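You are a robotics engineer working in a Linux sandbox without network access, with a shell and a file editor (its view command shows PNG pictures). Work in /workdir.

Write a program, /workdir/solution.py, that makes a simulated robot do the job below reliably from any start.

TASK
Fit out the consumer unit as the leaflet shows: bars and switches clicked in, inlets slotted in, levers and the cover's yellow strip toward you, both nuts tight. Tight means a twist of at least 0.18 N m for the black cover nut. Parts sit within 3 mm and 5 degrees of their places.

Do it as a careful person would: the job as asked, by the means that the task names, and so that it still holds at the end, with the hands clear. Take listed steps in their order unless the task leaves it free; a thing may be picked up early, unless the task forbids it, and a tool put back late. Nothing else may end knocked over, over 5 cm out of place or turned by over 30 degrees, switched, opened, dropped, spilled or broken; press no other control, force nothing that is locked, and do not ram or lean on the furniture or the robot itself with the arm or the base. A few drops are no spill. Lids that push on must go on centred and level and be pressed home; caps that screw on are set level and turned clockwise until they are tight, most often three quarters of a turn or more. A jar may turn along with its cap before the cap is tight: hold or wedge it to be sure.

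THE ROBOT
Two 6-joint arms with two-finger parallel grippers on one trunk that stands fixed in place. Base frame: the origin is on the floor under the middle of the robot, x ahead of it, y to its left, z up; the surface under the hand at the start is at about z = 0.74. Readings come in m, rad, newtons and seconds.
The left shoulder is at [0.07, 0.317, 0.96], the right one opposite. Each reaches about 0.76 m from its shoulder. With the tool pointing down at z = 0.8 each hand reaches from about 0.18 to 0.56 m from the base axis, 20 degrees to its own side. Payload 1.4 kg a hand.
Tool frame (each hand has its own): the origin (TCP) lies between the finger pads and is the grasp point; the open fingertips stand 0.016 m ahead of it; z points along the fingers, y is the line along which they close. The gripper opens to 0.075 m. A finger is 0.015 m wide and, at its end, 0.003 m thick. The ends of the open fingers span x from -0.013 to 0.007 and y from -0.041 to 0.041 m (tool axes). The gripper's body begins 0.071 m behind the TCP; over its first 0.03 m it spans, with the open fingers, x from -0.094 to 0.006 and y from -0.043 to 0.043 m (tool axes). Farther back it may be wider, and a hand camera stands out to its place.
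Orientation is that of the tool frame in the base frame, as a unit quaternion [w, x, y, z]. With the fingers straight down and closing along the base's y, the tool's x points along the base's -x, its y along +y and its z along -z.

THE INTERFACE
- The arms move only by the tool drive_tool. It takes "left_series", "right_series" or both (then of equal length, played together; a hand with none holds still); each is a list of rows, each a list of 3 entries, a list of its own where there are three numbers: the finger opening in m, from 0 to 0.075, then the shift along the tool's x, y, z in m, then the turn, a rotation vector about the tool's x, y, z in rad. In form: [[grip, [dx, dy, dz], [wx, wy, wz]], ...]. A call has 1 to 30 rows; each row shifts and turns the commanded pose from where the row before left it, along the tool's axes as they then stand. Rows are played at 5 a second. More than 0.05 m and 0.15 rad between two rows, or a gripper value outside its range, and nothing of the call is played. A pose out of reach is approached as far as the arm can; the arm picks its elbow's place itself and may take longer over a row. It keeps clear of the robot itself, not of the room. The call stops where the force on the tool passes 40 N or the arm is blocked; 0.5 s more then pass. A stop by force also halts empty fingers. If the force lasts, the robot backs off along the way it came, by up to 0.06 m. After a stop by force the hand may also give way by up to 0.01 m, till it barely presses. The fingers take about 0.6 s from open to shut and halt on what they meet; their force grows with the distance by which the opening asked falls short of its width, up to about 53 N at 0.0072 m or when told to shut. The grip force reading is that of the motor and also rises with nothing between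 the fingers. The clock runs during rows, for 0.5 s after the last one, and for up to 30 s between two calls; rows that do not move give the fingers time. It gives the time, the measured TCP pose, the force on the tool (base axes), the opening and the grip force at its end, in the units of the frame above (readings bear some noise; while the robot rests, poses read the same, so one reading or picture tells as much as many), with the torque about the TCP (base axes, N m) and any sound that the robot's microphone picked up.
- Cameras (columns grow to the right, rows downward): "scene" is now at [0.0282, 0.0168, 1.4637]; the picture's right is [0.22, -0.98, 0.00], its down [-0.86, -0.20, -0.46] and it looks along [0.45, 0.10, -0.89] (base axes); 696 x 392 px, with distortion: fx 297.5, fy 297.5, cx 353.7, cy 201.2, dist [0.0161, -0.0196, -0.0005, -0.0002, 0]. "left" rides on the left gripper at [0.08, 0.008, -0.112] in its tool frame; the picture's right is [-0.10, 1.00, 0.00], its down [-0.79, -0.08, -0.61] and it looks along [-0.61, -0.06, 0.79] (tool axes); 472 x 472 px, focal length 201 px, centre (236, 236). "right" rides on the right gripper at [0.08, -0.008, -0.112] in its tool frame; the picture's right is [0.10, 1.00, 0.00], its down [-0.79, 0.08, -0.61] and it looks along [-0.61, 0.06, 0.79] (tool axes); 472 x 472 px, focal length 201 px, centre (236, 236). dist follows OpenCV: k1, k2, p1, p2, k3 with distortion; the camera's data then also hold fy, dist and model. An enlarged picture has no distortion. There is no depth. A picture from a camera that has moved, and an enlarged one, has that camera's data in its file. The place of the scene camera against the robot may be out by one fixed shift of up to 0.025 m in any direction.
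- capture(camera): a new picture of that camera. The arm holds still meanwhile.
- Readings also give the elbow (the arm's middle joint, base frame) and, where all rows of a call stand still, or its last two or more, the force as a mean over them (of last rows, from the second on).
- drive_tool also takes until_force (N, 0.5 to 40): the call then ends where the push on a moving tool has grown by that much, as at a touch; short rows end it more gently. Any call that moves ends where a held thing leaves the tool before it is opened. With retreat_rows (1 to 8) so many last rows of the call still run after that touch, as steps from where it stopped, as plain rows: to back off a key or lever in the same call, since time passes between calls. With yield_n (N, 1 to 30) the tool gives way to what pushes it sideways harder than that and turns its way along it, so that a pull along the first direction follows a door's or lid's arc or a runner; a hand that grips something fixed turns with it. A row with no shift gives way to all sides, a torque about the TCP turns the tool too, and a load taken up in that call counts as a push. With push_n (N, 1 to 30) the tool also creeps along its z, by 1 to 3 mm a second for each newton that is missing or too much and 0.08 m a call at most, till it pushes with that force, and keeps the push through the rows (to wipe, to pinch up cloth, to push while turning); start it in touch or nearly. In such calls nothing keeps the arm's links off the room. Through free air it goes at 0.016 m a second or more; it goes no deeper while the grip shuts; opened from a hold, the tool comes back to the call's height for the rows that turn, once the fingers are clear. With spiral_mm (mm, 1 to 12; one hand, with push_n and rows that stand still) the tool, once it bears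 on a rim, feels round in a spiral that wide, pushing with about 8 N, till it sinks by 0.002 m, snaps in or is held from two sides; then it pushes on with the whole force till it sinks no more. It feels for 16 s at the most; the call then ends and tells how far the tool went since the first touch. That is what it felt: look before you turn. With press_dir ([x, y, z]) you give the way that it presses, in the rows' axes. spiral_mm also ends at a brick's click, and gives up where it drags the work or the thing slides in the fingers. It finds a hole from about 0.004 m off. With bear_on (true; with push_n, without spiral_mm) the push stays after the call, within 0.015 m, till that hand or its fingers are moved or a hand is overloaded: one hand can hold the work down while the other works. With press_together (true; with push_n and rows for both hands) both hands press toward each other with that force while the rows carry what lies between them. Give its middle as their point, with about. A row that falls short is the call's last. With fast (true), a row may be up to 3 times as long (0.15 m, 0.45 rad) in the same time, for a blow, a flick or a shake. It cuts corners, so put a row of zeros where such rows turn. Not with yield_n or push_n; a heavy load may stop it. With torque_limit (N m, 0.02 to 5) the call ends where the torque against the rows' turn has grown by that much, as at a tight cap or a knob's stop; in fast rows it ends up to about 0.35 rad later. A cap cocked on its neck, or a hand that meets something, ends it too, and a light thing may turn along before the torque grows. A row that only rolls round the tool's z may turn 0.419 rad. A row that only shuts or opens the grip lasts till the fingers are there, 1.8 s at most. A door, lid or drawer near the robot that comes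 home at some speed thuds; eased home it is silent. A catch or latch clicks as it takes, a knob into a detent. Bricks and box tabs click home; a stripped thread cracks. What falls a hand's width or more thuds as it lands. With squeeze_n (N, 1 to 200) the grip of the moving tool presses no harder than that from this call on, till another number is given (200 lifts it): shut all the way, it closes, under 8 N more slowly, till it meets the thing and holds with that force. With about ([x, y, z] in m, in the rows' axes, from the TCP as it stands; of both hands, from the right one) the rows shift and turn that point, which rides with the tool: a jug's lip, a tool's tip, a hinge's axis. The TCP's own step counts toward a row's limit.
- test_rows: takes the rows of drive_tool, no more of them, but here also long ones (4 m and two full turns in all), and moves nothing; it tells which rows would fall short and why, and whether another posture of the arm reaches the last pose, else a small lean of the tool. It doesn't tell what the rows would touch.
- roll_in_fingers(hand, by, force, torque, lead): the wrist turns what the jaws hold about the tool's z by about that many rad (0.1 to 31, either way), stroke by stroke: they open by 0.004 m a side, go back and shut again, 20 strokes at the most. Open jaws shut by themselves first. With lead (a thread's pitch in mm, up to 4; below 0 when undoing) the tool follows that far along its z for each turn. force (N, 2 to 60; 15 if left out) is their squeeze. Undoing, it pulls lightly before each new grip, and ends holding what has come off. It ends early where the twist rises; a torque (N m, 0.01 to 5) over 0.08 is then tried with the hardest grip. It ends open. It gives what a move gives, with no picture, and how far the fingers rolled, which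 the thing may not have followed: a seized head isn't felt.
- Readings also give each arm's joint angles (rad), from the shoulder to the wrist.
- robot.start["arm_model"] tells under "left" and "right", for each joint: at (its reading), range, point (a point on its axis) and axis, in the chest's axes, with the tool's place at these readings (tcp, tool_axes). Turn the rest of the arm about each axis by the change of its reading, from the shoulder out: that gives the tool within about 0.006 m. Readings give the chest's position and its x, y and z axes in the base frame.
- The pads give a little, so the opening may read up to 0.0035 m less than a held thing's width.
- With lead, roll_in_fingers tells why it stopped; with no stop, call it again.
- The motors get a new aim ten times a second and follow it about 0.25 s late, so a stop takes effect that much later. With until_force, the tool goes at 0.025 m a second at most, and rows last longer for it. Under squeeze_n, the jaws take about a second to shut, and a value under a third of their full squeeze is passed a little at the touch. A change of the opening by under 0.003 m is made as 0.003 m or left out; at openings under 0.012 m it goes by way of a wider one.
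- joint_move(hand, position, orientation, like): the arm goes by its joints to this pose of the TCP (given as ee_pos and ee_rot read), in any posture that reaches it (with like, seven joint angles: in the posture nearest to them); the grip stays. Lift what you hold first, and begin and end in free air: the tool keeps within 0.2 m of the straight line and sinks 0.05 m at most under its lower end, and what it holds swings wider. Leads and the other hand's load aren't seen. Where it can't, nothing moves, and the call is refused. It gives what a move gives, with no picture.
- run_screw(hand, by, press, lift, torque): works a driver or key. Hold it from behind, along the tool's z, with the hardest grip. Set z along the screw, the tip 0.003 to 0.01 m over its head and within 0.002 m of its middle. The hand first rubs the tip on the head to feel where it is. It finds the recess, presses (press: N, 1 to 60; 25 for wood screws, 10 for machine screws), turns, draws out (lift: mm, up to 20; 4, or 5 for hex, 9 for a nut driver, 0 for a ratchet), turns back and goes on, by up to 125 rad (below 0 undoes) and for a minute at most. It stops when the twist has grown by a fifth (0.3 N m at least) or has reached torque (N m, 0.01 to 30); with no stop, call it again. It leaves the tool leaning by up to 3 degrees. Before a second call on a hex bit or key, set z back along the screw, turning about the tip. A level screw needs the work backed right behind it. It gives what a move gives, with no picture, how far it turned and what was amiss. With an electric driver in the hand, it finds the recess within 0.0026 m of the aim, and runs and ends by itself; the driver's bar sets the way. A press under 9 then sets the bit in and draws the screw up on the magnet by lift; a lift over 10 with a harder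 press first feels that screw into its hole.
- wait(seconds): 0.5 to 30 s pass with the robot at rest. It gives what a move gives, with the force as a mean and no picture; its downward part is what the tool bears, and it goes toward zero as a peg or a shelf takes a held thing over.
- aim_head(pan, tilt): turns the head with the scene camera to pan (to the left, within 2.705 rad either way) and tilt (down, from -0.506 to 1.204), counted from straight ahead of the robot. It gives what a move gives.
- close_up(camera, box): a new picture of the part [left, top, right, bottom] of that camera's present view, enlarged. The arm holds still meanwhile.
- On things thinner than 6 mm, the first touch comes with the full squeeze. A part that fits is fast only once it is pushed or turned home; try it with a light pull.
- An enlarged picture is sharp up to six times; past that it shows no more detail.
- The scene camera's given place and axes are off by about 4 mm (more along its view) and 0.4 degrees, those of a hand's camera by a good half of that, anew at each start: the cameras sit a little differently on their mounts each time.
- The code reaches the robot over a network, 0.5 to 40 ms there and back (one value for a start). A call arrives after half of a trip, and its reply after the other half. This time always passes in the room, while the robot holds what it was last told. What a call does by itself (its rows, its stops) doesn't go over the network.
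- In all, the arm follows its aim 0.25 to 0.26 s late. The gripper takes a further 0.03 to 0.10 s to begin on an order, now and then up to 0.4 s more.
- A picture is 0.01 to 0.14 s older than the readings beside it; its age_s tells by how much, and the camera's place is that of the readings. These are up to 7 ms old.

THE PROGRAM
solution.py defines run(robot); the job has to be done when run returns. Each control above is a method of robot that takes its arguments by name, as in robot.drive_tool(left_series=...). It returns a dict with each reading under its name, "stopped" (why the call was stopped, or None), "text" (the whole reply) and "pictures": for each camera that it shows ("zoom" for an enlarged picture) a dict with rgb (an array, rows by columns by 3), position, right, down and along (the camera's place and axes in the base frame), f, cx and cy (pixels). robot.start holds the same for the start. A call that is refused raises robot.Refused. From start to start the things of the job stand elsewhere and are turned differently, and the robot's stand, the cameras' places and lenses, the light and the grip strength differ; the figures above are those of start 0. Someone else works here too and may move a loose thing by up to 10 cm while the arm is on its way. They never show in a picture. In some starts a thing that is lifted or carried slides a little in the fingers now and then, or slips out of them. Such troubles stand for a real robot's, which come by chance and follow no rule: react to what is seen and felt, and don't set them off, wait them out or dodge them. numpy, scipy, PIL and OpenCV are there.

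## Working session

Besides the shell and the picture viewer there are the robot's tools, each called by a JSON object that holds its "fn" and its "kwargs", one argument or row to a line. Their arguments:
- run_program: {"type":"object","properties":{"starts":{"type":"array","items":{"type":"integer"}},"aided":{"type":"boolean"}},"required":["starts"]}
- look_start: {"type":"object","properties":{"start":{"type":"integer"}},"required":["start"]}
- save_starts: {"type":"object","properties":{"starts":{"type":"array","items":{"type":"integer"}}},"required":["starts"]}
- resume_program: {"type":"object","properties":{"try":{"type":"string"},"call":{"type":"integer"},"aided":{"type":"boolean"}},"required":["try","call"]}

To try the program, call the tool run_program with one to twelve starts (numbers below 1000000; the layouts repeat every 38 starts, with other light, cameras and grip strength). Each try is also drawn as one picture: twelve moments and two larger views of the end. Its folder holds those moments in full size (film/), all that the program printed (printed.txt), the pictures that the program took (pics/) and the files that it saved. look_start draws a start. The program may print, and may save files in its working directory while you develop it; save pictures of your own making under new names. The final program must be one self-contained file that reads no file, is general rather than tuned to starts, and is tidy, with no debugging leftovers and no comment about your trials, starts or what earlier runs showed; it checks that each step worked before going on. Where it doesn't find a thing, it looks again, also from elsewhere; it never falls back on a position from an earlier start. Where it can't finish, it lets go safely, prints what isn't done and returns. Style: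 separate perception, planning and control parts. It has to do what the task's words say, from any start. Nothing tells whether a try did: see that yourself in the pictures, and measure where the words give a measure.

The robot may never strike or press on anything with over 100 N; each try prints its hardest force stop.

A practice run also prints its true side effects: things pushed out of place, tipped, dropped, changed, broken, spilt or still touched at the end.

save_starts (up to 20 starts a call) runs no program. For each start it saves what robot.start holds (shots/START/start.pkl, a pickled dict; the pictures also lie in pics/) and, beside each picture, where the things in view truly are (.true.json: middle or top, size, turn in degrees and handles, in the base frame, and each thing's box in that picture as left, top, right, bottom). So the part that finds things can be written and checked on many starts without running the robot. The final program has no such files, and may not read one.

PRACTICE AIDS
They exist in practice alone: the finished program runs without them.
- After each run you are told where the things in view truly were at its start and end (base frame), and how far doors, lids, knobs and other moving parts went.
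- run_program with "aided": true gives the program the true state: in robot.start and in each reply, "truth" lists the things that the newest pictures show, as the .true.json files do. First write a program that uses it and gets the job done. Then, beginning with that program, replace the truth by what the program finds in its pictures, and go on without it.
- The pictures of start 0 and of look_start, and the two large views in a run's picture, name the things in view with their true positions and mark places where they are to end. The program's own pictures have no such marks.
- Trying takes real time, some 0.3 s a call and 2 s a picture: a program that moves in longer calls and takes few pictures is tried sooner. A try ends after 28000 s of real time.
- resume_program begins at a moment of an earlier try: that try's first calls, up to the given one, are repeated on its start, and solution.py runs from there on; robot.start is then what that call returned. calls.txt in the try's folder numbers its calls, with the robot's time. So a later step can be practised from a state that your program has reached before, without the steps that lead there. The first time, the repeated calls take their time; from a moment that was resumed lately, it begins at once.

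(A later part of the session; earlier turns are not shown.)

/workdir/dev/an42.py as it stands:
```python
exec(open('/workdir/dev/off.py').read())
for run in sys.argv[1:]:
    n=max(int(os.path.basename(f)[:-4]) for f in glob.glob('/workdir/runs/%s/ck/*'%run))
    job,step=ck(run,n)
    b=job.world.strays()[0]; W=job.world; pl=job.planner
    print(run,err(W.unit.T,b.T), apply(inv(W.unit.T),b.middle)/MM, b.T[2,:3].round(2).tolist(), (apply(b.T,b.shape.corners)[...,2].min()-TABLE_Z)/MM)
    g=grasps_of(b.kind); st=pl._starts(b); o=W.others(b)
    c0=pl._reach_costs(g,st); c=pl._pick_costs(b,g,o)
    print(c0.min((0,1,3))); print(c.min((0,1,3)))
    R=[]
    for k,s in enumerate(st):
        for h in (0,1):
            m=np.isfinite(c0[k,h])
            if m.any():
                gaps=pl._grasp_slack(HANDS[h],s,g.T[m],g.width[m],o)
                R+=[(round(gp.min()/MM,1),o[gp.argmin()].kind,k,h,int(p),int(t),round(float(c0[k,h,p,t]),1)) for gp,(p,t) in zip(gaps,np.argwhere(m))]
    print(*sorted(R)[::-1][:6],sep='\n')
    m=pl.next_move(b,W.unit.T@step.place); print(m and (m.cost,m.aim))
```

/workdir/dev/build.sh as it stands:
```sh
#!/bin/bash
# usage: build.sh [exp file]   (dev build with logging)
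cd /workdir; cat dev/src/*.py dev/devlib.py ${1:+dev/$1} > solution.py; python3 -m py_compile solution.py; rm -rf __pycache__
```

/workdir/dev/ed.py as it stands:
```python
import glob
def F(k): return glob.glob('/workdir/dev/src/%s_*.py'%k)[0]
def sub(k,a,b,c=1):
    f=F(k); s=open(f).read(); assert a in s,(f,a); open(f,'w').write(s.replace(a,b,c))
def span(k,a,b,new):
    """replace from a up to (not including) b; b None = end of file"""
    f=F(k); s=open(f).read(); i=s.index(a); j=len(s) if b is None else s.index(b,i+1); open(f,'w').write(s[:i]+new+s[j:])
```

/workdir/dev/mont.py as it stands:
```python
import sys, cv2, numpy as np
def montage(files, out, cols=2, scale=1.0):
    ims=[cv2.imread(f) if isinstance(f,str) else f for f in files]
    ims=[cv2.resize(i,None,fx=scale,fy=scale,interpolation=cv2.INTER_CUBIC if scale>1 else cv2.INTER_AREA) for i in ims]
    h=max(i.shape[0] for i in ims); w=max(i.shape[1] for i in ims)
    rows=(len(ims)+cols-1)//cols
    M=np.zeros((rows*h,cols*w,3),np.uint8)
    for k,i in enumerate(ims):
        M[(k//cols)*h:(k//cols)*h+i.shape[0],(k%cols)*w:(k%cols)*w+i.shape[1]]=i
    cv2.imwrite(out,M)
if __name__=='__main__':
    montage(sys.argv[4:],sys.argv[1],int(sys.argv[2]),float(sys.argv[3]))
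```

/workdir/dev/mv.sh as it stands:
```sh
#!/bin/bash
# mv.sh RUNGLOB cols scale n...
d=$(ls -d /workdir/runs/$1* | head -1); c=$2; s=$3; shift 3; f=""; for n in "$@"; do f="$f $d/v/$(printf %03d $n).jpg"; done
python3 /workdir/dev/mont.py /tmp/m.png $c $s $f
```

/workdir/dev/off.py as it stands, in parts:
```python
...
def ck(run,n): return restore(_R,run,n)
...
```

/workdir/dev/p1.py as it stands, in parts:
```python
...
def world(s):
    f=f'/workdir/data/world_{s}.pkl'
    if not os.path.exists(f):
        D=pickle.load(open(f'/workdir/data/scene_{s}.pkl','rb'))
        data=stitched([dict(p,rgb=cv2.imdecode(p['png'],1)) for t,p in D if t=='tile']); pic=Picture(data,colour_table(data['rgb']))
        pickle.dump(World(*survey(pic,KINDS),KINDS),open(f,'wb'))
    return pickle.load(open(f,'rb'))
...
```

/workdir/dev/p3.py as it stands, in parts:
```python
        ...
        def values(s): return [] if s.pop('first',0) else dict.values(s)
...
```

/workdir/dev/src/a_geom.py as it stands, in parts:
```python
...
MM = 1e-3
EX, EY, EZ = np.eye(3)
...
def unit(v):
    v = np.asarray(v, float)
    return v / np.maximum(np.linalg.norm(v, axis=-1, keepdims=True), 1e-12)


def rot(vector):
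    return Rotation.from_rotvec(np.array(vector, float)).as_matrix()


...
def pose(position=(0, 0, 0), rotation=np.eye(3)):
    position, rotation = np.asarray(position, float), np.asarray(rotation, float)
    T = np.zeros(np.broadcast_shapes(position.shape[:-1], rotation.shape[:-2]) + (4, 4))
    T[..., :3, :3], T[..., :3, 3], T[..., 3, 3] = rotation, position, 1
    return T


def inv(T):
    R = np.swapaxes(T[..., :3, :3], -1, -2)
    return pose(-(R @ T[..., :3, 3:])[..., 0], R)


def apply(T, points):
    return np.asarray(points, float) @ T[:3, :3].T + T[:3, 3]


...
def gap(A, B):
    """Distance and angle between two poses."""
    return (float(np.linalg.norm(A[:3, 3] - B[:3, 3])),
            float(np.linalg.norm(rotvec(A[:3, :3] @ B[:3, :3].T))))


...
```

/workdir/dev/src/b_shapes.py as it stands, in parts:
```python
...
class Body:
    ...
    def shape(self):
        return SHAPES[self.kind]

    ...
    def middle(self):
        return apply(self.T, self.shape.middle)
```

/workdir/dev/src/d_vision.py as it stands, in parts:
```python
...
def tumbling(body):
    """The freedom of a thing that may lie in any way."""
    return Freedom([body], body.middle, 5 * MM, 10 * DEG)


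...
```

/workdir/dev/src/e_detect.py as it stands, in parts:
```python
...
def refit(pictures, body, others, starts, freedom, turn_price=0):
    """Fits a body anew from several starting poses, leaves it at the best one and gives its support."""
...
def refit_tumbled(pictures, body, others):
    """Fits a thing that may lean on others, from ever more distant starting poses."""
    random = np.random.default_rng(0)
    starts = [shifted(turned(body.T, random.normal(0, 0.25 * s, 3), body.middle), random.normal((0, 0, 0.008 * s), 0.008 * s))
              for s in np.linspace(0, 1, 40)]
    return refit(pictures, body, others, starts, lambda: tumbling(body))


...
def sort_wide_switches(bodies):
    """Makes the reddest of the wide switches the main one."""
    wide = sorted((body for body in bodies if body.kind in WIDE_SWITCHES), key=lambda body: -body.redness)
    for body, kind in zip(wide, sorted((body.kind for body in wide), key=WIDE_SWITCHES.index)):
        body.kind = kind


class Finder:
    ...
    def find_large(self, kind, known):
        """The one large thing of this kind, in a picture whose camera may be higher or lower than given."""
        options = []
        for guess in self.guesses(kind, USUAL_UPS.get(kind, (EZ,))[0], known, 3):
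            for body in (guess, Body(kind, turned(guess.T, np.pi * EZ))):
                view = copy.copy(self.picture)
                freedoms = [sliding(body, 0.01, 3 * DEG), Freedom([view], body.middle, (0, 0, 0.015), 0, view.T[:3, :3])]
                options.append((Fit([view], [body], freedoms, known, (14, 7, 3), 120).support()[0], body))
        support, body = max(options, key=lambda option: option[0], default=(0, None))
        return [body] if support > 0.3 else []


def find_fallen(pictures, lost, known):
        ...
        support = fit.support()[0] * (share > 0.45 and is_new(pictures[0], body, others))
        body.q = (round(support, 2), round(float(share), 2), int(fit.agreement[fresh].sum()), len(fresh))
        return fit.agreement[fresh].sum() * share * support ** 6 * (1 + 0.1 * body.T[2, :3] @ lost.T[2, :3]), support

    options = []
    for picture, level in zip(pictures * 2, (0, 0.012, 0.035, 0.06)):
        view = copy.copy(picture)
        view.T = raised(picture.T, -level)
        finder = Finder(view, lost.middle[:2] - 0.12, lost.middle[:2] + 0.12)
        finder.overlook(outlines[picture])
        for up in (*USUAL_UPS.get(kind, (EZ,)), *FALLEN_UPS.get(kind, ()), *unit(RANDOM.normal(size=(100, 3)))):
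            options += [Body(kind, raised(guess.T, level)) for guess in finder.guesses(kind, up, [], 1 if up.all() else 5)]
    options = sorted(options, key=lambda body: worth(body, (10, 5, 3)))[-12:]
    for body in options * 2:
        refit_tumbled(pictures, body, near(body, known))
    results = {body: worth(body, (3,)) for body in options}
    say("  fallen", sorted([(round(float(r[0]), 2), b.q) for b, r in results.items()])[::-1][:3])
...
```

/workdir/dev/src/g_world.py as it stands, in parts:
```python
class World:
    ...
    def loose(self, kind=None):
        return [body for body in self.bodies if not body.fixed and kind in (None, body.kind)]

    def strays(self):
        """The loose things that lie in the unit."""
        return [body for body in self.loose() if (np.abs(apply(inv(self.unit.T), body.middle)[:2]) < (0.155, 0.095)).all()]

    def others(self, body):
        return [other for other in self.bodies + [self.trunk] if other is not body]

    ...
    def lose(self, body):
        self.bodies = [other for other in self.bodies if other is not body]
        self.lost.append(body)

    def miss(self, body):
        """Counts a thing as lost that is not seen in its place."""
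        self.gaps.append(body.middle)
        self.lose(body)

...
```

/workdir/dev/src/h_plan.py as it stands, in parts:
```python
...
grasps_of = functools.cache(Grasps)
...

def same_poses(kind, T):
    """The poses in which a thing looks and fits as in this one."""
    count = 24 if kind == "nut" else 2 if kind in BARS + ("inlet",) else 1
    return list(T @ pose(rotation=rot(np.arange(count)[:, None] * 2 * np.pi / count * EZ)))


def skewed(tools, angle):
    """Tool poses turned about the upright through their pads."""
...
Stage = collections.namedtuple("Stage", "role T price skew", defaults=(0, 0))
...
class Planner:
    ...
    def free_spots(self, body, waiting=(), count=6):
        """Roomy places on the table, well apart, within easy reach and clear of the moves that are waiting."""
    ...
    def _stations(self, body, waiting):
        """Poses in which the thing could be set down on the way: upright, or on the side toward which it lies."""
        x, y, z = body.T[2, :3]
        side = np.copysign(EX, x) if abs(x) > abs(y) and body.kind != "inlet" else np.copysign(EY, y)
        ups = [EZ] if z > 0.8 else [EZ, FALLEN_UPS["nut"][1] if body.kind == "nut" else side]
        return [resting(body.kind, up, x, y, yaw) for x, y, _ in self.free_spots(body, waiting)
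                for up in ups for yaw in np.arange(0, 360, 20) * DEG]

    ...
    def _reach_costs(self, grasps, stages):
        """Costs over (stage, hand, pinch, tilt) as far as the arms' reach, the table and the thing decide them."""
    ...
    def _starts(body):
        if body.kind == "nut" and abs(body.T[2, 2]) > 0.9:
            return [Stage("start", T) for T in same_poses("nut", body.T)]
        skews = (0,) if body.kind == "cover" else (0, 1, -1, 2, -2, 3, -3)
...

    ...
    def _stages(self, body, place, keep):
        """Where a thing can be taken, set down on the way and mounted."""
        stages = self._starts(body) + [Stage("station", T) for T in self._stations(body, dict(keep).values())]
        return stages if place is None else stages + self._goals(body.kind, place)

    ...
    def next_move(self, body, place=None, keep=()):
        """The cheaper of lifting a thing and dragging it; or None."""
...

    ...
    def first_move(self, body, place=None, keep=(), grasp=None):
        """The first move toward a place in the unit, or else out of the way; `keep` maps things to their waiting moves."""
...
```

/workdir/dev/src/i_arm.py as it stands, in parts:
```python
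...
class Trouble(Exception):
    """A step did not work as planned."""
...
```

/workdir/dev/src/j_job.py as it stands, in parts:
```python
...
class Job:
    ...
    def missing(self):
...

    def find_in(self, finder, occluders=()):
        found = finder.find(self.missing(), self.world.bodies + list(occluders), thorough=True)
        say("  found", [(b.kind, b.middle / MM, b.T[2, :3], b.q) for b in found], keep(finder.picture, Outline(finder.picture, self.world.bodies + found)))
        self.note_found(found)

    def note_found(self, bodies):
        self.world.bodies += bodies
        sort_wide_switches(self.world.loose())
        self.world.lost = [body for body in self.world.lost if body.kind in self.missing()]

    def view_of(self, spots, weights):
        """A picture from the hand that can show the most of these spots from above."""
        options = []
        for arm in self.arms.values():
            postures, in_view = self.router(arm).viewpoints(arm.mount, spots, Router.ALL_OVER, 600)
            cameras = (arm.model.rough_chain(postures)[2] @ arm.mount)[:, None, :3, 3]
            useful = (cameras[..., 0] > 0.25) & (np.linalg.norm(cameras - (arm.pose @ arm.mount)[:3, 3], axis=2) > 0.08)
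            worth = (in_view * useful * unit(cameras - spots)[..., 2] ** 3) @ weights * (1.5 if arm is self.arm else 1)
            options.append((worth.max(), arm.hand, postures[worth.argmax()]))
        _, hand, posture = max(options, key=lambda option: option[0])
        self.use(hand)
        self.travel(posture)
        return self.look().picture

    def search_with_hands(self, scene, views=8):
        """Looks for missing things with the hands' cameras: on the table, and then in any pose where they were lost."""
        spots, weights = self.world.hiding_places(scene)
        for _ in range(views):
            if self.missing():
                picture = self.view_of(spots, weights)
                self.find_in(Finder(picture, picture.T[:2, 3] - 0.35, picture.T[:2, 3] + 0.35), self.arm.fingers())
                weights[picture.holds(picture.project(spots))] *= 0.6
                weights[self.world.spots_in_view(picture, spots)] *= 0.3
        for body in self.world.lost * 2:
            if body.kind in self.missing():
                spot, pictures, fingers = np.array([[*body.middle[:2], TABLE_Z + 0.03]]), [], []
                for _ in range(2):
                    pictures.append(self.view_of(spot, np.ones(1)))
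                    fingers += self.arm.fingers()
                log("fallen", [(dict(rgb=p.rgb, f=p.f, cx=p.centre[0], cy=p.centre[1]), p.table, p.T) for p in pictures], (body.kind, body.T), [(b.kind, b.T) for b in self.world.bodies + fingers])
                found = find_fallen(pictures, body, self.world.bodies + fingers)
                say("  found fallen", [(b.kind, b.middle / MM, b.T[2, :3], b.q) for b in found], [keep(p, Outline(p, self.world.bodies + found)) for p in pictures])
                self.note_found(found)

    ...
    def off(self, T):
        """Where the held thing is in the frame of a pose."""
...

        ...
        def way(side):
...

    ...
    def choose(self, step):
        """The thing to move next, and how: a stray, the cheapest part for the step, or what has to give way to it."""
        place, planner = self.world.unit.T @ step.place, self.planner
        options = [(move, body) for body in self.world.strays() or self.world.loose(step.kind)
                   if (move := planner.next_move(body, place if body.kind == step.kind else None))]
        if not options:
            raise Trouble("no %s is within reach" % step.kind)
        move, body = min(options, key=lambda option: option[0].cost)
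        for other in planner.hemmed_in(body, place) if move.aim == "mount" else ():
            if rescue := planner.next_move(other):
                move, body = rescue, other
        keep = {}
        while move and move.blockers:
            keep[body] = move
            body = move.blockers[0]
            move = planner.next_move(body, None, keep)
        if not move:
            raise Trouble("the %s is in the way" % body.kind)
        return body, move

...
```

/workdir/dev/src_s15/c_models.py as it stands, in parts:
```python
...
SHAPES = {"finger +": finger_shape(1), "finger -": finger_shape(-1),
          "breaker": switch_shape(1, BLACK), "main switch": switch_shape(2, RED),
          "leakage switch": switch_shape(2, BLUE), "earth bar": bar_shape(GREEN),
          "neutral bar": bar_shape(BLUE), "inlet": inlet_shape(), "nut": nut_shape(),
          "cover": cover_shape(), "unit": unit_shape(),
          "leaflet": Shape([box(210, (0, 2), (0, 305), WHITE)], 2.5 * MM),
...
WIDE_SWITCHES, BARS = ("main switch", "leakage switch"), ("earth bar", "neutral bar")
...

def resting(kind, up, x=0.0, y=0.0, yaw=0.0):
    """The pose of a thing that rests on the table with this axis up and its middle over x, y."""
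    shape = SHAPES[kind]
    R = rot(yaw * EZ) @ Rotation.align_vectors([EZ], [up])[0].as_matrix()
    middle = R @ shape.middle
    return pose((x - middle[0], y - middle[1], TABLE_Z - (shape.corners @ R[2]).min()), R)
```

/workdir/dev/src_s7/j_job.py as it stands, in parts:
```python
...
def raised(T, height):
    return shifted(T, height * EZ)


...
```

```bash
cd /workdir/dev; cat > an43.py <<'EOF'
exec(open('/workdir/dev/off.py').read())
run='059_start205'
n=max(int(os.path.basename(f)[:-4]) for f in glob.glob('/workdir/runs/%s/ck/*'%run))
job,step=ck(run,n)
b=job.world.strays()[0]; W=job.world; pl=job.planner
place=W.unit.T@step.place
m=pl.first_move(b); print(m and (m.cost,m.target[:3,3],m.grasp))
print(np.array(pl.free_spots(b))/MM)
st=pl._stages(b,place,()); g=grasps_of(b.kind); c=pl._reach_costs(g,st)
role=np.array([s.role for s in st]); print(collections.Counter(role))
print(c[role=='station'].min((0,1,3))); print(c[role=='station'].min((0,1))[22,:24]); print(c[role=='start'].min((0,1))[22,:24]); print(c[role=='goal'].min((0,1,3)))
for o in W.loose('breaker'): m=pl.first_move(o,place); print(o is b,m and (m.cost,[x.kind for x in m.blockers]))
EOF
python3 an43.py
```

```text
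None
[[ 460.0  180.0  740.0]
 [ 415.0 -570.0  740.0]
 [ 385.0   -0.0  740.0]
 [ 385.0  180.0  740.0]
 [ 460.0 -510.0  740.0]
 [ 385.0  -75.0  740.0]]
Counter({np.str_('station'): 216, np.str_('goal'): 8, np.str_('start'): 7})
[0.0 0.0 0.0 0.0 0.1 0.1 0.1 0.1 0.1 0.1 0.1 0.1 0.4 0.4 0.4 0.4 0.1 0.1 0.2 0.2 0.2 0.2 0.3 0.3 0.3 0.3 inf inf inf inf]
[inf inf inf inf 0.3 0.3 0.3 inf inf inf inf inf inf inf inf inf inf inf inf inf inf inf inf inf]
[inf inf inf inf 1.6 0.5 0.3 0.3 0.3 0.3 0.3 0.3 0.4 0.4 inf inf inf inf inf inf inf inf inf inf]
[0.2 0.2 0.2 0.2 0.2 0.3 0.2 0.3 0.3 0.3 0.3 0.4 0.5 0.6 0.5 0.6 0.1 inf 0.3 inf 0.3 inf inf inf inf inf inf inf inf inf]
False (np.float32(3.1621802), [])
False (np.float32(2.897448), [])
False (np.float32(2.7989435), [])
False (np.float32(4.063064), [])
False (np.float32(2.791288), [])
True None
```

```bash
cd /workdir/dev; cat > _e.py <<'EOF'
from ed import *
SP='''def same_poses(kind, T):
    """The poses in which a thing looks and fits as in this one."""
    count = 24 if kind == "nut" else 2 if kind in BARS + ("inlet",) else 1
    return list(T @ pose(rotation=rot(np.arange(count)[:, None] * 2 * np.pi / count * EZ)))


'''
sub('h',SP,'')
sub('c','def resting(kind',SP+'def resting(kind')
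sub('e','''    return refit(pictures, body, others, starts, lambda: tumbling(body))
''','''    support = refit(pictures, body, others, starts, lambda: tumbling(body))
    body.T = max(same_poses(body.kind, body.T), key=lambda T: T[2, 1])
    return support
''')
sub('h','''        stages = self._starts(body) + [Stage("station", T) for T in self._stations(body, dict(keep).values())]
''','''        stations = self._stations(body, dict(keep).values())
        stages = self._starts(body) + [Stage("station", T) for T in stations]
        if self.world.over_unit(body):  # the fingertips may have to reach under it
            stages += [Stage("station", raised(T, 5 * MM), 1.5) for T in stations]
''')
span('g','    def strays(self):','    def others(self','''    def over_unit(self, body):
        return (np.abs(apply(inv(self.unit.T), body.middle)[:2]) < SHAPES["cover"].high[:2]).all()

''')
span('j','''        place, planner = self.world.unit.T @ step.place, self.planner
        options''','        move, body = min(options','''        world, planner = self.world, self.planner
        if any(map(world.over_unit, world.lost)):
            raise Trouble("a part that has not been found may lie in the unit")
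        place, strays = world.unit.T @ step.place, list(filter(world.over_unit, world.loose()))
        options = [(move, body) for body in strays or world.loose(step.kind)
                   if (move := planner.next_move(body, place if body.kind == step.kind else None))]
        if not options:
            for body in strays:  # they may have been seen wrongly
                world.lose(body)
            raise Trouble("no %s is within reach" % (strays or [step])[0].kind)
''')
sub('j','"""The thing to move next, and how: a stray, the cheapest part for the step, or what has to give way to it."""','"""The thing to move next, and how: one loose in the unit, the step\'s cheapest part, or what has to give way."""')
EOF
python3 _e.py; python3 an43.py | tail -1; sed -n '/def choose/,/return body, move/p' src/j_job.py; grep -B12 "did not get round" ../runs/059_start204/log.txt | cut -c1-140
```

```text
    def choose(self, step):
        """The thing to move next, and how: one loose in the unit, the step's cheapest part, or what has to give way."""
        world, planner = self.world, self.planner
        if any(map(world.over_unit, world.lost)):
            raise Trouble("a part that has not been found may lie in the unit")
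        place, strays = world.unit.T @ step.place, list(filter(world.over_unit, world.loose()))
        options = [(move, body) for body in strays or world.loose(step.kind)
                   if (move := planner.next_move(body, place if body.kind == step.kind else None))]
        if not options:
            for body in strays:  # they may have been seen wrongly
                world.lose(body)
            raise Trouble("no %s is within reach" % (strays or [step])[0].kind)
        move, body = min(options, key=lambda option: option[0].cost)
        for other in planner.hemmed_in(body, place) if move.aim == "mount" else ():
            if rescue := planner.next_move(other):
                move, body = rescue, other
        keep = {}
        while move and move.blockers:
            keep[body] = move
            body = move.blockers[0]
            move = planner.next_move(body, None, keep)
        if not move:
            raise Trouble("the %s is in the way" % body.kind)
        return body, move
1785   pressed 20 [-2.2 -2.3 21.2] True
1790   look #301 r (0.82,1185)  corr [ 0.3 -0.7 -0.2] 0.1
1790   sits 0.86 0.45
1790   CK 1006 move
1790   latches lacking 0
1790   CK 1006 move
1791 breaker (part 16) call 1006 breaker [ 460.0 -539.8  748.9] right 2.82 set down tilt 30 44.20 skew 0 lean 0
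1797   look #302 r (0.93,669)  corr [0.1 0.2 0.9] 0.1
1800   look #303 r (0.55,236)  corr [-0.2  0.2  0.3] 0.1
1800   at [ 3.8 -0.4 -6.3  0.0  0.6  0.2]
1802   look #304 r (0.54,233)  corr [-0.2  0.2  0.3] 0.1
1802   at [ 3.9 -0.3 -5.4 -0.0  0.6  0.1]
1803 TROUBLE the fingers did not get round the breakerTraceback (most recent call last):
  File "/workdir/dev/an43.py", line 5, in <module>
    b=job.world.strays()[0]; W=job.world; pl=job.planner
      ^^^^^^^^^^^^^^^^
AttributeError: 'World' object has no attribute 'strays'
```

```bash
cd /workdir/dev; cat > _e.py <<'EOF'
from ed import *
span('j','    def note_found','    def view_of','')
sub('j','self.note_found(found)','self.world.add(found)',2)
sub('g','''    def miss(self, body):''','''    def add(self, found):
        for body in found:
            twins = [other for other in self.lost if other.kind == body.kind]
            if twins:
                self.lost.remove(min(twins, key=lambda other: gap(other.T, body.T)[0]))
        self.bodies += found
        sort_wide_switches(self.loose())

    def miss(self, body):''')
sub('j','''            if body.kind in self.missing():
                spot,''','''            if body in self.world.lost:
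                spot,''')
EOF
python3 _e.py; sed -i 's/job.world.strays()\[0\]/next(filter(job.world.over_unit,job.world.loose()))/' an42.py an43.py; python3 an43.py | tail -1; ./mv.sh 059_start204 3 0.5 302 303 304
```

```text
True (np.float32(8.053254), [])
```

View /tmp/m.png

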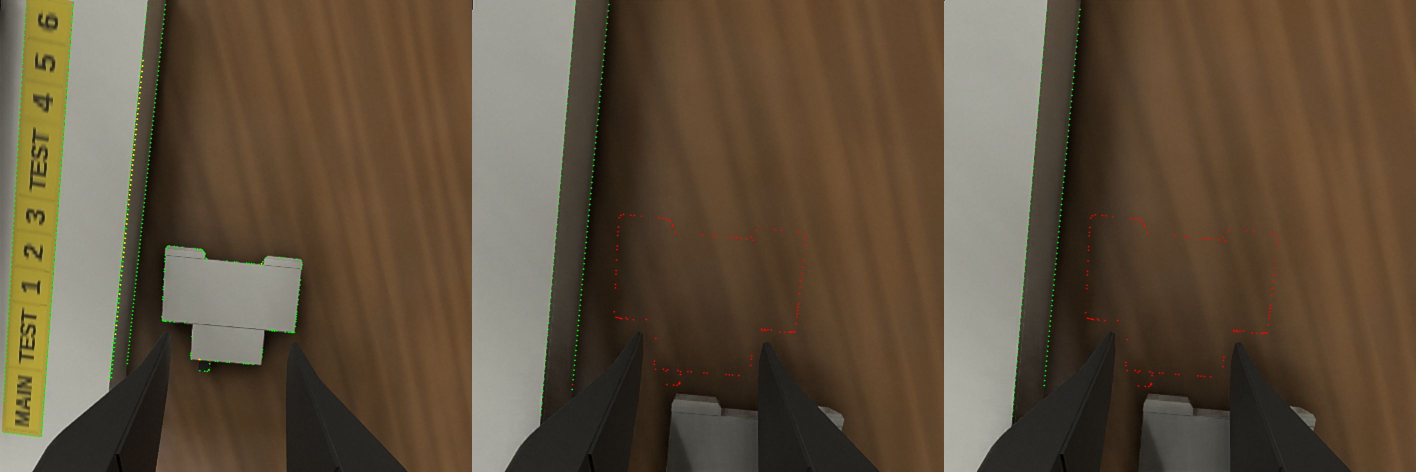

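```bash
cd /workdir/dev; cat > _e.py <<'EOF'
from ed import *
sub('e','''    options = []
    for picture, level in zip''','''    options, span = [], 0.09 + lost.shape.radius
    for picture, level in zip''')
sub('e','lost.middle[:2] - 0.12, lost.middle[:2] + 0.12','lost.middle[:2] - span, lost.middle[:2] + span')
EOF
python3 _e.py; sed -i 's/^_DROPS=.*/_DROPS={int(_G.integers(0,7)),int(_G.integers(7,16)),16,int(_G.integers(17,19))}/' exp24.py; ./build.sh exp24.py
```

```text
(no output)
```

{"fn": "run_program", "kwargs": {
  "starts": [209,210,211,212,213,214]
}}

```text
start 209: the program ran to its end; ended at 2493 s after 1378 calls; force stops 0; side effects: none; picture: runs/060_start209/film.png
truly, at the start (base frame, m): cable inlet middle [0.29, -0.318, 0.758], turned 41.0 degrees; cable inlet middle [0.343, -0.206, 0.758], turned 99.0 degrees; cable inlet middle [0.352, -0.292, 0.758], turned 39.0 degrees; cable inlet middle [0.464, -0.321, 0.758], turned 157.0 degrees; white front cover middle [0.529, -0.477, 0.763], turned -12.0 degrees; red main switch middle [0.348, 0.159, 0.758], turned -28.0 degrees; blue earth leakage switch middle [0.59, 0.259, 0.776], turned -85.0 degrees; narrow circuit breaker middle [0.661, 0.005, 0.776], turned -58.0 degrees; narrow circuit breaker middle [0.423, 0.317, 0.776], turned -83.0 degrees; narrow circuit breaker middle [0.475, 0.234, 0.776], turned -87.0 degrees; blue earth leakage switch middle [0.639, 0.168, 0.758], turned -84.0 degrees; narrow circuit breaker middle [0.469, 0.197, 0.776], turned -93.0 degrees; narrow circuit breaker middle [0.515, 0.131, 0.776], turned -76.0 degrees; narrow circuit breaker middle [0.524, 0.078, 0.776], turned -82.0 degrees; green earth bar middle [0.322, 0.304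, 0.746], turned -133.0 degrees; blue neutral bar middle [0.378, 0.407, 0.746], turned 150.0 degrees
truly, at the end (base frame, m): cable inlet middle [0.586, -0.046, 0.762], turned 90.0 degrees; white front cover middle [0.506, -0.129, 0.785], turned -90.0 degrees; red main switch middle [0.506, -0.039, 0.783], turned -90.0 degrees; blue earth leakage switch middle [0.506, -0.075, 0.783], turned -90.0 degrees; narrow circuit breaker middle [0.506, -0.23, 0.783], turned -90.0 degrees; narrow circuit breaker middle [0.506, -0.103, 0.783], turned -90.0 degrees; narrow circuit breaker middle [0.506, -0.139, 0.783], turned -91.0 degrees; blue earth leakage switch middle [0.506, -0.166, 0.783], turned -90.0 degrees; narrow circuit breaker middle [0.506, -0.121, 0.783], turned -91.0 degrees; narrow circuit breaker middle [0.506, -0.194, 0.783], turned -90.0 degrees; narrow circuit breaker middle [0.506, -0.212, 0.782], turned -90.0 degrees; black cover nut middle [0.506, 0.008, 0.809], turned 58.0 degrees; black cover nut middle [0.506, -0.268, 0.809], turned 29.0 degrees
Setback at the inlet (part 5): released for practice.
Setback at the main switch (part 8): the left arm fell short: stopped in row 6 (left hand): the held thing left the tool; the commanded pose is now the measured one.
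Setback at the breaker (part 10): the left arm fell short: stopped in row 6 (left hand): the held thing left the tool; the commanded pose is now the measured one.
Setback at the breaker (part 10): released for practice.
Setback at the breaker (part 15): the left arm fell short: stopped in row 6 (left hand): the held thing left the tool; the commanded pose is now the measured one.
Setback at the cover (part 17): released for practice.
solution.py:955: RuntimeWarning: Mean of empty slice.
  score = (hits[:len(faces)].mean(0) + hits[len(faces):].mean(0)) / 2
Setback at the nut (part 19): the fingers did not close on the nut.
Setback at the nut (part 19): released for practice.
Setback at the nut (part 19): the nut is not where it should be.
Setback at the nut (part 19): no nut is within reach.
The consumer unit is fitted out.

start 210: the program ran to its end; ended at 2100 s after 1226 calls; force stops 1, the hardest at 40 N; side effects: none; picture: runs/060_start210/film.png
truly, at the start (base frame, m): cable inlet middle [0.615, 0.277, 0.758], turned -22.0 degrees; cable inlet middle [0.369, -0.111, 0.758], turned 71.0 degrees; cable inlet middle [0.352, -0.01, 0.758], turned 99.0 degrees; cable inlet middle [0.391, 0.108, 0.758], turned 16.0 degrees; white front cover middle [0.508, -0.434, 0.763], turned 95.0 degrees; red main switch middle [0.369, 0.284, 0.758], turned 163.0 degrees; blue earth leakage switch middle [0.727, 0.272, 0.758], turned -86.0 degrees; narrow circuit breaker middle [0.621, 0.223, 0.776], turned -102.0 degrees; narrow circuit breaker middle [0.518, 0.394, 0.776], turned -105.0 degrees; narrow circuit breaker middle [0.518, 0.352, 0.776], turned -93.0 degrees; blue earth leakage switch middle [0.497, 0.486, 0.758], turned -169.0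 degrees; narrow circuit breaker middle [0.516, 0.273, 0.776], turned -84.0 degrees; narrow circuit breaker middle [0.497, 0.229, 0.776], turned -90.0 degrees; narrow circuit breaker middle [0.518, 0.187, 0.776], turned -97.0 degrees; green earth bar middle [0.649, 0.433, 0.746], turned -87.0 degrees; blue neutral bar middle [0.426, 0.381, 0.746], turned -91.0 degrees
truly, at the end (base frame, m): cable inlet middle [0.623, -0.128, 0.762], turned -93.0 degrees; white front cover middle [0.547, -0.04, 0.785], turned -93.0 degrees; red main switch middle [0.55, 0.05, 0.783], turned -92.0 degrees; blue earth leakage switch middle [0.545, -0.077, 0.782], turned -92.0 degrees; narrow circuit breaker middle [0.542, -0.14, 0.783], turned -93.0 degrees; narrow circuit breaker middle [0.547, -0.031, 0.783], turned -92.0 degrees; narrow circuit breaker middle [0.544, -0.104, 0.783], turned -93.0 degrees; blue earth leakage switch middle [0.549, 0.014, 0.783], turned -93.0 degrees; narrow circuit breaker middle [0.546, -0.05, 0.783], turned -93.0 degrees; narrow circuit breaker middle [0.548, -0.013, 0.783], turned -93.0 degrees; narrow circuit breaker middle [0.543, -0.122, 0.783], turned -93.0 degrees; green earth bar middle [0.484, 0.042, 0.756], turned -92.0 degrees; blue neutral bar middle [0.481, -0.038, 0.756], turned 88.0 degrees; blue neutral bar middle [0.477, -0.118, 0.756], turned 88.0 degrees; black cover nut middle [0.557, -0.242, 0.752], turned -116.0 degrees; black cover nut middle [0.552, 0.097, 0.809], turned -177.0 degrees
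Setback at the neutral bar (part 2): released for practice.
Setback at the neutral bar (part 3): the neutral bar is no longer where it was.
Setback at the breaker (part 14): released for practice.
Setback at the cover (part 17): released for practice.
solution.py:955: RuntimeWarning: Mean of empty slice.
  score = (hits[:len(faces)].mean(0) + hits[len(faces):].mean(0)) / 2
Setback at the nut (part 19): released for practice.
Setback at the nut (part 19): no nut is within reach.
Setback at the nut (part 19): no nut is within reach.
Setback at the nut (part 19): no nut is within reach.
Setback at the nut (part 19): no nut is within reach.
Not done: nut (part 19).

start 211: the program ran to its end; ended at 2238 s after 1238 calls; force stops 0; side effects: none; picture: runs/060_start211/film.png
truly, at the start (base frame, m): cable inlet middle [0.301, -0.112, 0.758], turned -14.0 degrees; cable inlet middle [0.421, 0.297, 0.758], turned -144.0 degrees; cable inlet middle [0.364, -0.114, 0.758], turned 162.0 degrees; cable inlet middle [0.403, 0.005, 0.758], turned 53.0 degrees; white front cover middle [0.51, -0.457, 0.763], turned 83.0 degrees; red main switch middle [0.763, 0.368, 0.758], turned 65.0 degrees; blue earth leakage switch middle [0.671, 0.283, 0.776], turned -101.0 degrees; narrow circuit breaker middle [0.65, 0.173, 0.776], turned -108.0 degrees; narrow circuit breaker middle [0.604, 0.357, 0.776], turned -99.0 degrees; narrow circuit breaker middle [0.562, 0.31, 0.776], turned -106.0 degrees; blue earth leakage switch middle [0.654, 0.089, 0.758], turned 147.0 degrees; narrow circuit breaker middle [0.541, 0.255, 0.776], turned -82.0 degrees; narrow circuit breaker middle [0.372, 0.141, 0.776], turned -66.0 degrees; narrow circuit breaker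 middle [0.472, 0.151, 0.776], turned -92.0 degrees; green earth bar middle [0.291, 0.066, 0.746], turned 94.0 degrees; blue neutral bar middle [0.461, 0.474, 0.746], turned -85.0 degrees
truly, at the end (base frame, m): cable inlet middle [0.598, 0.013, 0.762], turned -95.0 degrees; cable inlet middle [0.583, -0.154, 0.762], turned 85.0 degrees; white front cover middle [0.512, -0.063, 0.785], turned -95.0 degrees; red main switch middle [0.519, 0.027, 0.783], turned -95.0 degrees; blue earth leakage switch middle [0.515, -0.01, 0.783], turned -95.0 degrees; narrow circuit breaker middle [0.502, -0.164, 0.783], turned -95.0 degrees; narrow circuit breaker middle [0.504, -0.146, 0.783], turned -95.0 degrees; narrow circuit breaker middle [0.505, -0.127, 0.783], turned -95.0 degrees; blue earth leakage switch middle [0.508, -0.1, 0.783], turned -95.0 degrees; narrow circuit breaker middle [0.51, -0.073, 0.783], turned -95.0 degrees; narrow circuit breaker middle [0.513, -0.037, 0.783], turned -95.0 degrees; narrow circuit breaker middle [0.512, -0.055, 0.783], turned -95.0 degrees; green earth bar middle [0.452, 0.021, 0.756], turned 85.0 degrees; blue neutral bar middle [0.445, -0.058, 0.756], turned -95.0 degrees; blue neutral bar middle [0.438, -0.138, 0.756], turned 85.0 degrees; black cover nut middle [0.523, 0.073, 0.809], turned 16.0 degrees
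Setback at the neutral bar (part 2): released for practice.
Setback at the breaker (part 12): released for practice.
Setback at the breaker (part 12): a part that has not been found may lie in the unit.
Setback at the cover (part 17): released for practice.
solution.py:955: RuntimeWarning: Mean of empty slice.
  score = (hits[:len(faces)].mean(0) + hits[len(faces):].mean(0)) / 2
Setback at the nut (part 18): released for practice.
Setback at the nut (part 19): no nut is within reach.
Setback at the nut (part 19): no nut is within reach.
Setback at the nut (part 19): no nut is within reach.
Setback at the nut (part 19): no nut is within reach.
Setback at the nut (part 19): no nut is within reach.
Not done: nut (part 19).

start 212: the program ran to its end; ended at 1868 s after 1089 calls; force stops 0; side effects: none; picture: runs/060_start212/film.png
truly, at the start (base frame, m): cable inlet middle [0.291, 0.169, 0.758], turned 108.0 degrees; cable inlet middle [0.234, 0.156, 0.758], turned 101.0 degrees; cable inlet middle [0.553, 0.133, 0.758], turned 144.0 degrees; cable inlet middle [0.266, 0.027, 0.758], turned -88.0 degrees; white front cover middle [0.387, -0.382, 0.763], turned -110.0 degrees; red main switch middle [0.603, 0.23, 0.758], turned -100.0 degrees; blue earth leakage switch middle [0.511, 0.412, 0.758], turned 109.0 degrees; narrow circuit breaker middle [0.507, 0.203, 0.776], turned -88.0 degrees; narrow circuit breaker middle [0.374, 0.414, 0.776], turned -87.0 degrees; narrow circuit breaker middle [0.493, 0.297, 0.776], turned -69.0 degrees; blue earth leakage switch middle [0.249, 0.349, 0.758], turned 93.0 degrees; narrow circuit breaker middle [0.363, 0.349, 0.776], turned -94.0 degrees; narrow circuit breaker middle [0.393,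 0.273, 0.776], turned -88.0 degrees; narrow circuit breaker middle [0.373, 0.215, 0.776], turned -88.0 degrees; green earth bar middle [0.328, 0.276, 0.746], turned -78.0 degrees; blue neutral bar middle [0.227, 0.461, 0.746], turned -143.0 degrees
truly, at the end (base frame, m): cable inlet middle [0.523, 0.037, 0.762], turned 93.0 degrees; cable inlet middle [0.525, -0.018, 0.762], turned 92.0 degrees; cable inlet middle [0.527, -0.074, 0.762], turned 92.0 degrees; white front cover middle [0.443, 0.007, 0.785], turned -88.0 degrees; red main switch middle [0.44, 0.097, 0.783], turned -88.0 degrees; blue earth leakage switch middle [0.445, -0.03, 0.783], turned -88.0 degrees; narrow circuit breaker middle [0.446, -0.057, 0.783], turned -88.0 degrees; narrow circuit breaker middle [0.448, -0.094, 0.783], turned -88.0 degrees; narrow circuit breaker middle [0.443, 0.015, 0.783], turned -88.0 degrees; blue earth leakage switch middle [0.442, 0.061, 0.782], turned -88.0 degrees; narrow circuit breaker middle [0.447, -0.076, 0.783], turned -88.0 degrees; narrow circuit breaker middle [0.444, -0.003, 0.783], turned -88.0 degrees; narrow circuit breaker middle [0.443, 0.034, 0.783], turned -88.0 degrees; green earth bar middle [0.375, 0.084, 0.756], turned 92.0 degrees; blue neutral bar middle [0.378, 0.004, 0.756], turned -88.0 degrees; blue neutral bar middle [0.381, -0.076, 0.756], turned 92.0 degrees
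Setback at the earth bar (part 1): released for practice.
Setback at the leakage switch (part 13): released for practice.
Setback at the cover (part 17): released for practice.
solution.py:955: RuntimeWarning: Mean of empty slice.
  score = (hits[:len(faces)].mean(0) + hits[len(faces):].mean(0)) / 2
Setback at the nut (part 19): released for practice.
Setback at the nut (part 19): no nut is within reach.
Setback at the nut (part 19): no nut is within reach.
Setback at the nut (part 19): no nut is within reach.
Setback at the nut (part 19): no nut is within reach.
Not done: nut (part 19).

start 213: the program ran to its end; ended at 2635 s after 1427 calls; force stops 0; side effects: none; picture: runs/060_start213/film.png
truly, at the start (base frame, m): cable inlet middle [0.406, -0.119, 0.758], turned -86.0 degrees; cable inlet middle [0.483, -0.265, 0.758], turned -155.0 degrees; cable inlet middle [0.374, -0.193, 0.758], turned -161.0 degrees; cable inlet middle [0.365, 0.021, 0.758], turned 12.0 degrees; white front cover middle [0.54, -0.468, 0.763], turned 154.0 degrees; red main switch middle [0.601, 0.307, 0.776], turned -82.0 degrees; blue earth leakage switch middle [0.732, 0.273, 0.758], turned 168.0 degrees; narrow circuit breaker middle [0.596, 0.167, 0.776], turned -96.0 degrees; narrow circuit breaker middle [0.524, 0.389, 0.776], turned -91.0 degrees; narrow circuit breaker middle [0.493, 0.322, 0.776], turned -90.0 degrees; blue earth leakage switch middle [0.447, 0.467, 0.758], turned 56.0 degrees; narrow circuit breaker middle [0.442, 0.258, 0.776], turned -84.0 degrees; narrow circuit breaker middle [0.596, 0.242, 0.776], turned -71.0 degrees; narrow circuit breaker middle [0.497, 0.189, 0.776], turned -112.0 degrees; green earth bar middle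 [0.354, 0.224, 0.746], turned -93.0 degrees; blue neutral bar middle [0.69, 0.391, 0.746], turned 11.0 degrees
truly, at the end (base frame, m): cable inlet middle [0.613, -0.023, 0.762], turned -90.0 degrees; cable inlet middle [0.613, -0.079, 0.762], turned -90.0 degrees; cable inlet middle [0.613, -0.135, 0.762], turned 90.0 degrees; cable inlet middle [0.614, 0.033, 0.762], turned 90.0 degrees; white front cover middle [0.534, -0.05, 0.785], turned -90.0 degrees; red main switch middle [0.534, 0.04, 0.782], turned -90.0 degrees; blue earth leakage switch middle [0.534, 0.004, 0.783], turned -90.0 degrees; narrow circuit breaker middle [0.533, -0.132, 0.782], turned -90.0 degrees; narrow circuit breaker middle [0.533, -0.114, 0.782], turned -90.0 degrees; narrow circuit breaker middle [0.533, -0.042, 0.783], turned -90.0 degrees; blue earth leakage switch middle [0.533, -0.087, 0.783], turned -90.0 degrees; narrow circuit breaker middle [0.533, -0.023, 0.783], turned -90.0 degrees; narrow circuit breaker middle [0.533, -0.151, 0.783], turned -91.0 degrees; narrow circuit breaker middle [0.533, -0.06, 0.783], turned -91.0 degrees; blue neutral bar middle [0.467, -0.05, 0.756], turned 90.0 degrees; black cover nut middle [0.534, 0.087, 0.809], turned -166.0 degrees
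Setback at the neutral bar (part 2): released for practice.
Setback at the neutral bar (part 3): the left arm fell short: stopped in row 7 (left hand): the held thing left the tool; the commanded pose is now the measured one.
Setback at the neutral bar (part 3): the neutral bar is not where it should be.
Setback at the leakage switch (part 9): the left arm fell short: stopped in row 6 (left hand): the held thing left the tool; the commanded pose is now the measured one.
Setback at the leakage switch (part 13): released for practice.
Setback at the breaker (part 15): the right arm fell short: stopped in row 5 (right hand): the held thing left the tool; the commanded pose is now the measured one.
Setback at the cover (part 17): released for practice.
solution.py:955: RuntimeWarning: Mean of empty slice.
  score = (hits[:len(faces)].mean(0) + hits[len(faces):].mean(0)) / 2
Setback at the nut (part 18): released for practice.
The consumer unit is fitted out.

start 214: the program ran to its end; ended at 2624 s after 1339 calls; force stops 0; side effects: none; picture: runs/060_start214/film.png
truly, at the start (base frame, m): cable inlet middle [0.632, 0.019, 0.758], turned -40.0 degrees; cable inlet middle [0.286, -0.079, 0.758], turned -41.0 degrees; cable inlet middle [0.354, -0.183, 0.758], turned -36.0 degrees; cable inlet middle [0.249, -0.23, 0.758], turned -153.0 degrees; white front cover middle [0.413, -0.481, 0.763], turned -141.0 degrees; red main switch middle [0.369, 0.398, 0.758], turned -11.0 degrees; blue earth leakage switch middle [0.749, 0.302, 0.758], turned -28.0 degrees; narrow circuit breaker middle [0.614, 0.11, 0.776], turned -113.0 degrees; narrow circuit breaker middle [0.351, 0.303, 0.776], turned -86.0 degrees; narrow circuit breaker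 middle [0.529, 0.333, 0.776], turned -87.0 degrees; blue earth leakage switch middle [0.622, 0.238, 0.758], turned 155.0 degrees; narrow circuit breaker middle [0.45, 0.259, 0.776], turned -86.0 degrees; narrow circuit breaker middle [0.44, 0.204, 0.776], turned -80.0 degrees; narrow circuit breaker middle [0.409, 0.153, 0.776], turned -102.0 degrees; green earth bar middle [0.635, 0.464, 0.746], turned 42.0 degrees; blue neutral bar middle [0.326, 0.015, 0.746], turned -69.0 degrees
truly, at the end (base frame, m): cable inlet middle [0.575, 0.008, 0.762], turned 83.0 degrees; cable inlet middle [0.568, -0.048, 0.762], turned -97.0 degrees; cable inlet middle [0.562, -0.103, 0.762], turned 83.0 degrees; white front cover middle [0.487, -0.065, 0.785], turned -97.0 degrees; red main switch middle [0.496, 0.024, 0.783], turned -96.0 degrees; blue earth leakage switch middle [0.482, -0.102, 0.783], turned -96.0 degrees; narrow circuit breaker middle [0.474, -0.166, 0.783], turned -97.0 degrees; narrow circuit breaker middle [0.485, -0.075, 0.783], turned -96.0 degrees; narrow circuit breaker middle [0.477, -0.148, 0.782], turned -97.0 degrees; blue earth leakage switch middle [0.492, -0.012, 0.783], turned -97.0 degrees; narrow circuit breaker middle [0.479, -0.129, 0.783], turned -97.0 degrees; narrow circuit breaker middle [0.487, -0.057, 0.783], turned -96.0 degrees; narrow circuit breaker middle [0.489, -0.039, 0.783], turned -97.0 degrees; blue neutral bar middle [0.42, -0.059, 0.756], turned 84.0 degrees; blue neutral bar middle [0.411, -0.138, 0.756], turned 84.0 degrees; black cover nut middle [0.502, 0.071, 0.809], turned -41.0 degrees
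Setback at the earth bar (part 1): released for practice.
Setback at the main switch (part 8): released for practice.
Setback at the cover (part 17): released for practice.
solution.py:955: RuntimeWarning: Mean of empty slice.
  score = (hits[:len(faces)].mean(0) + hits[len(faces):].mean(0)) / 2
Setback at the nut (part 18): released for practice.
The consumer unit is fitted out.
```

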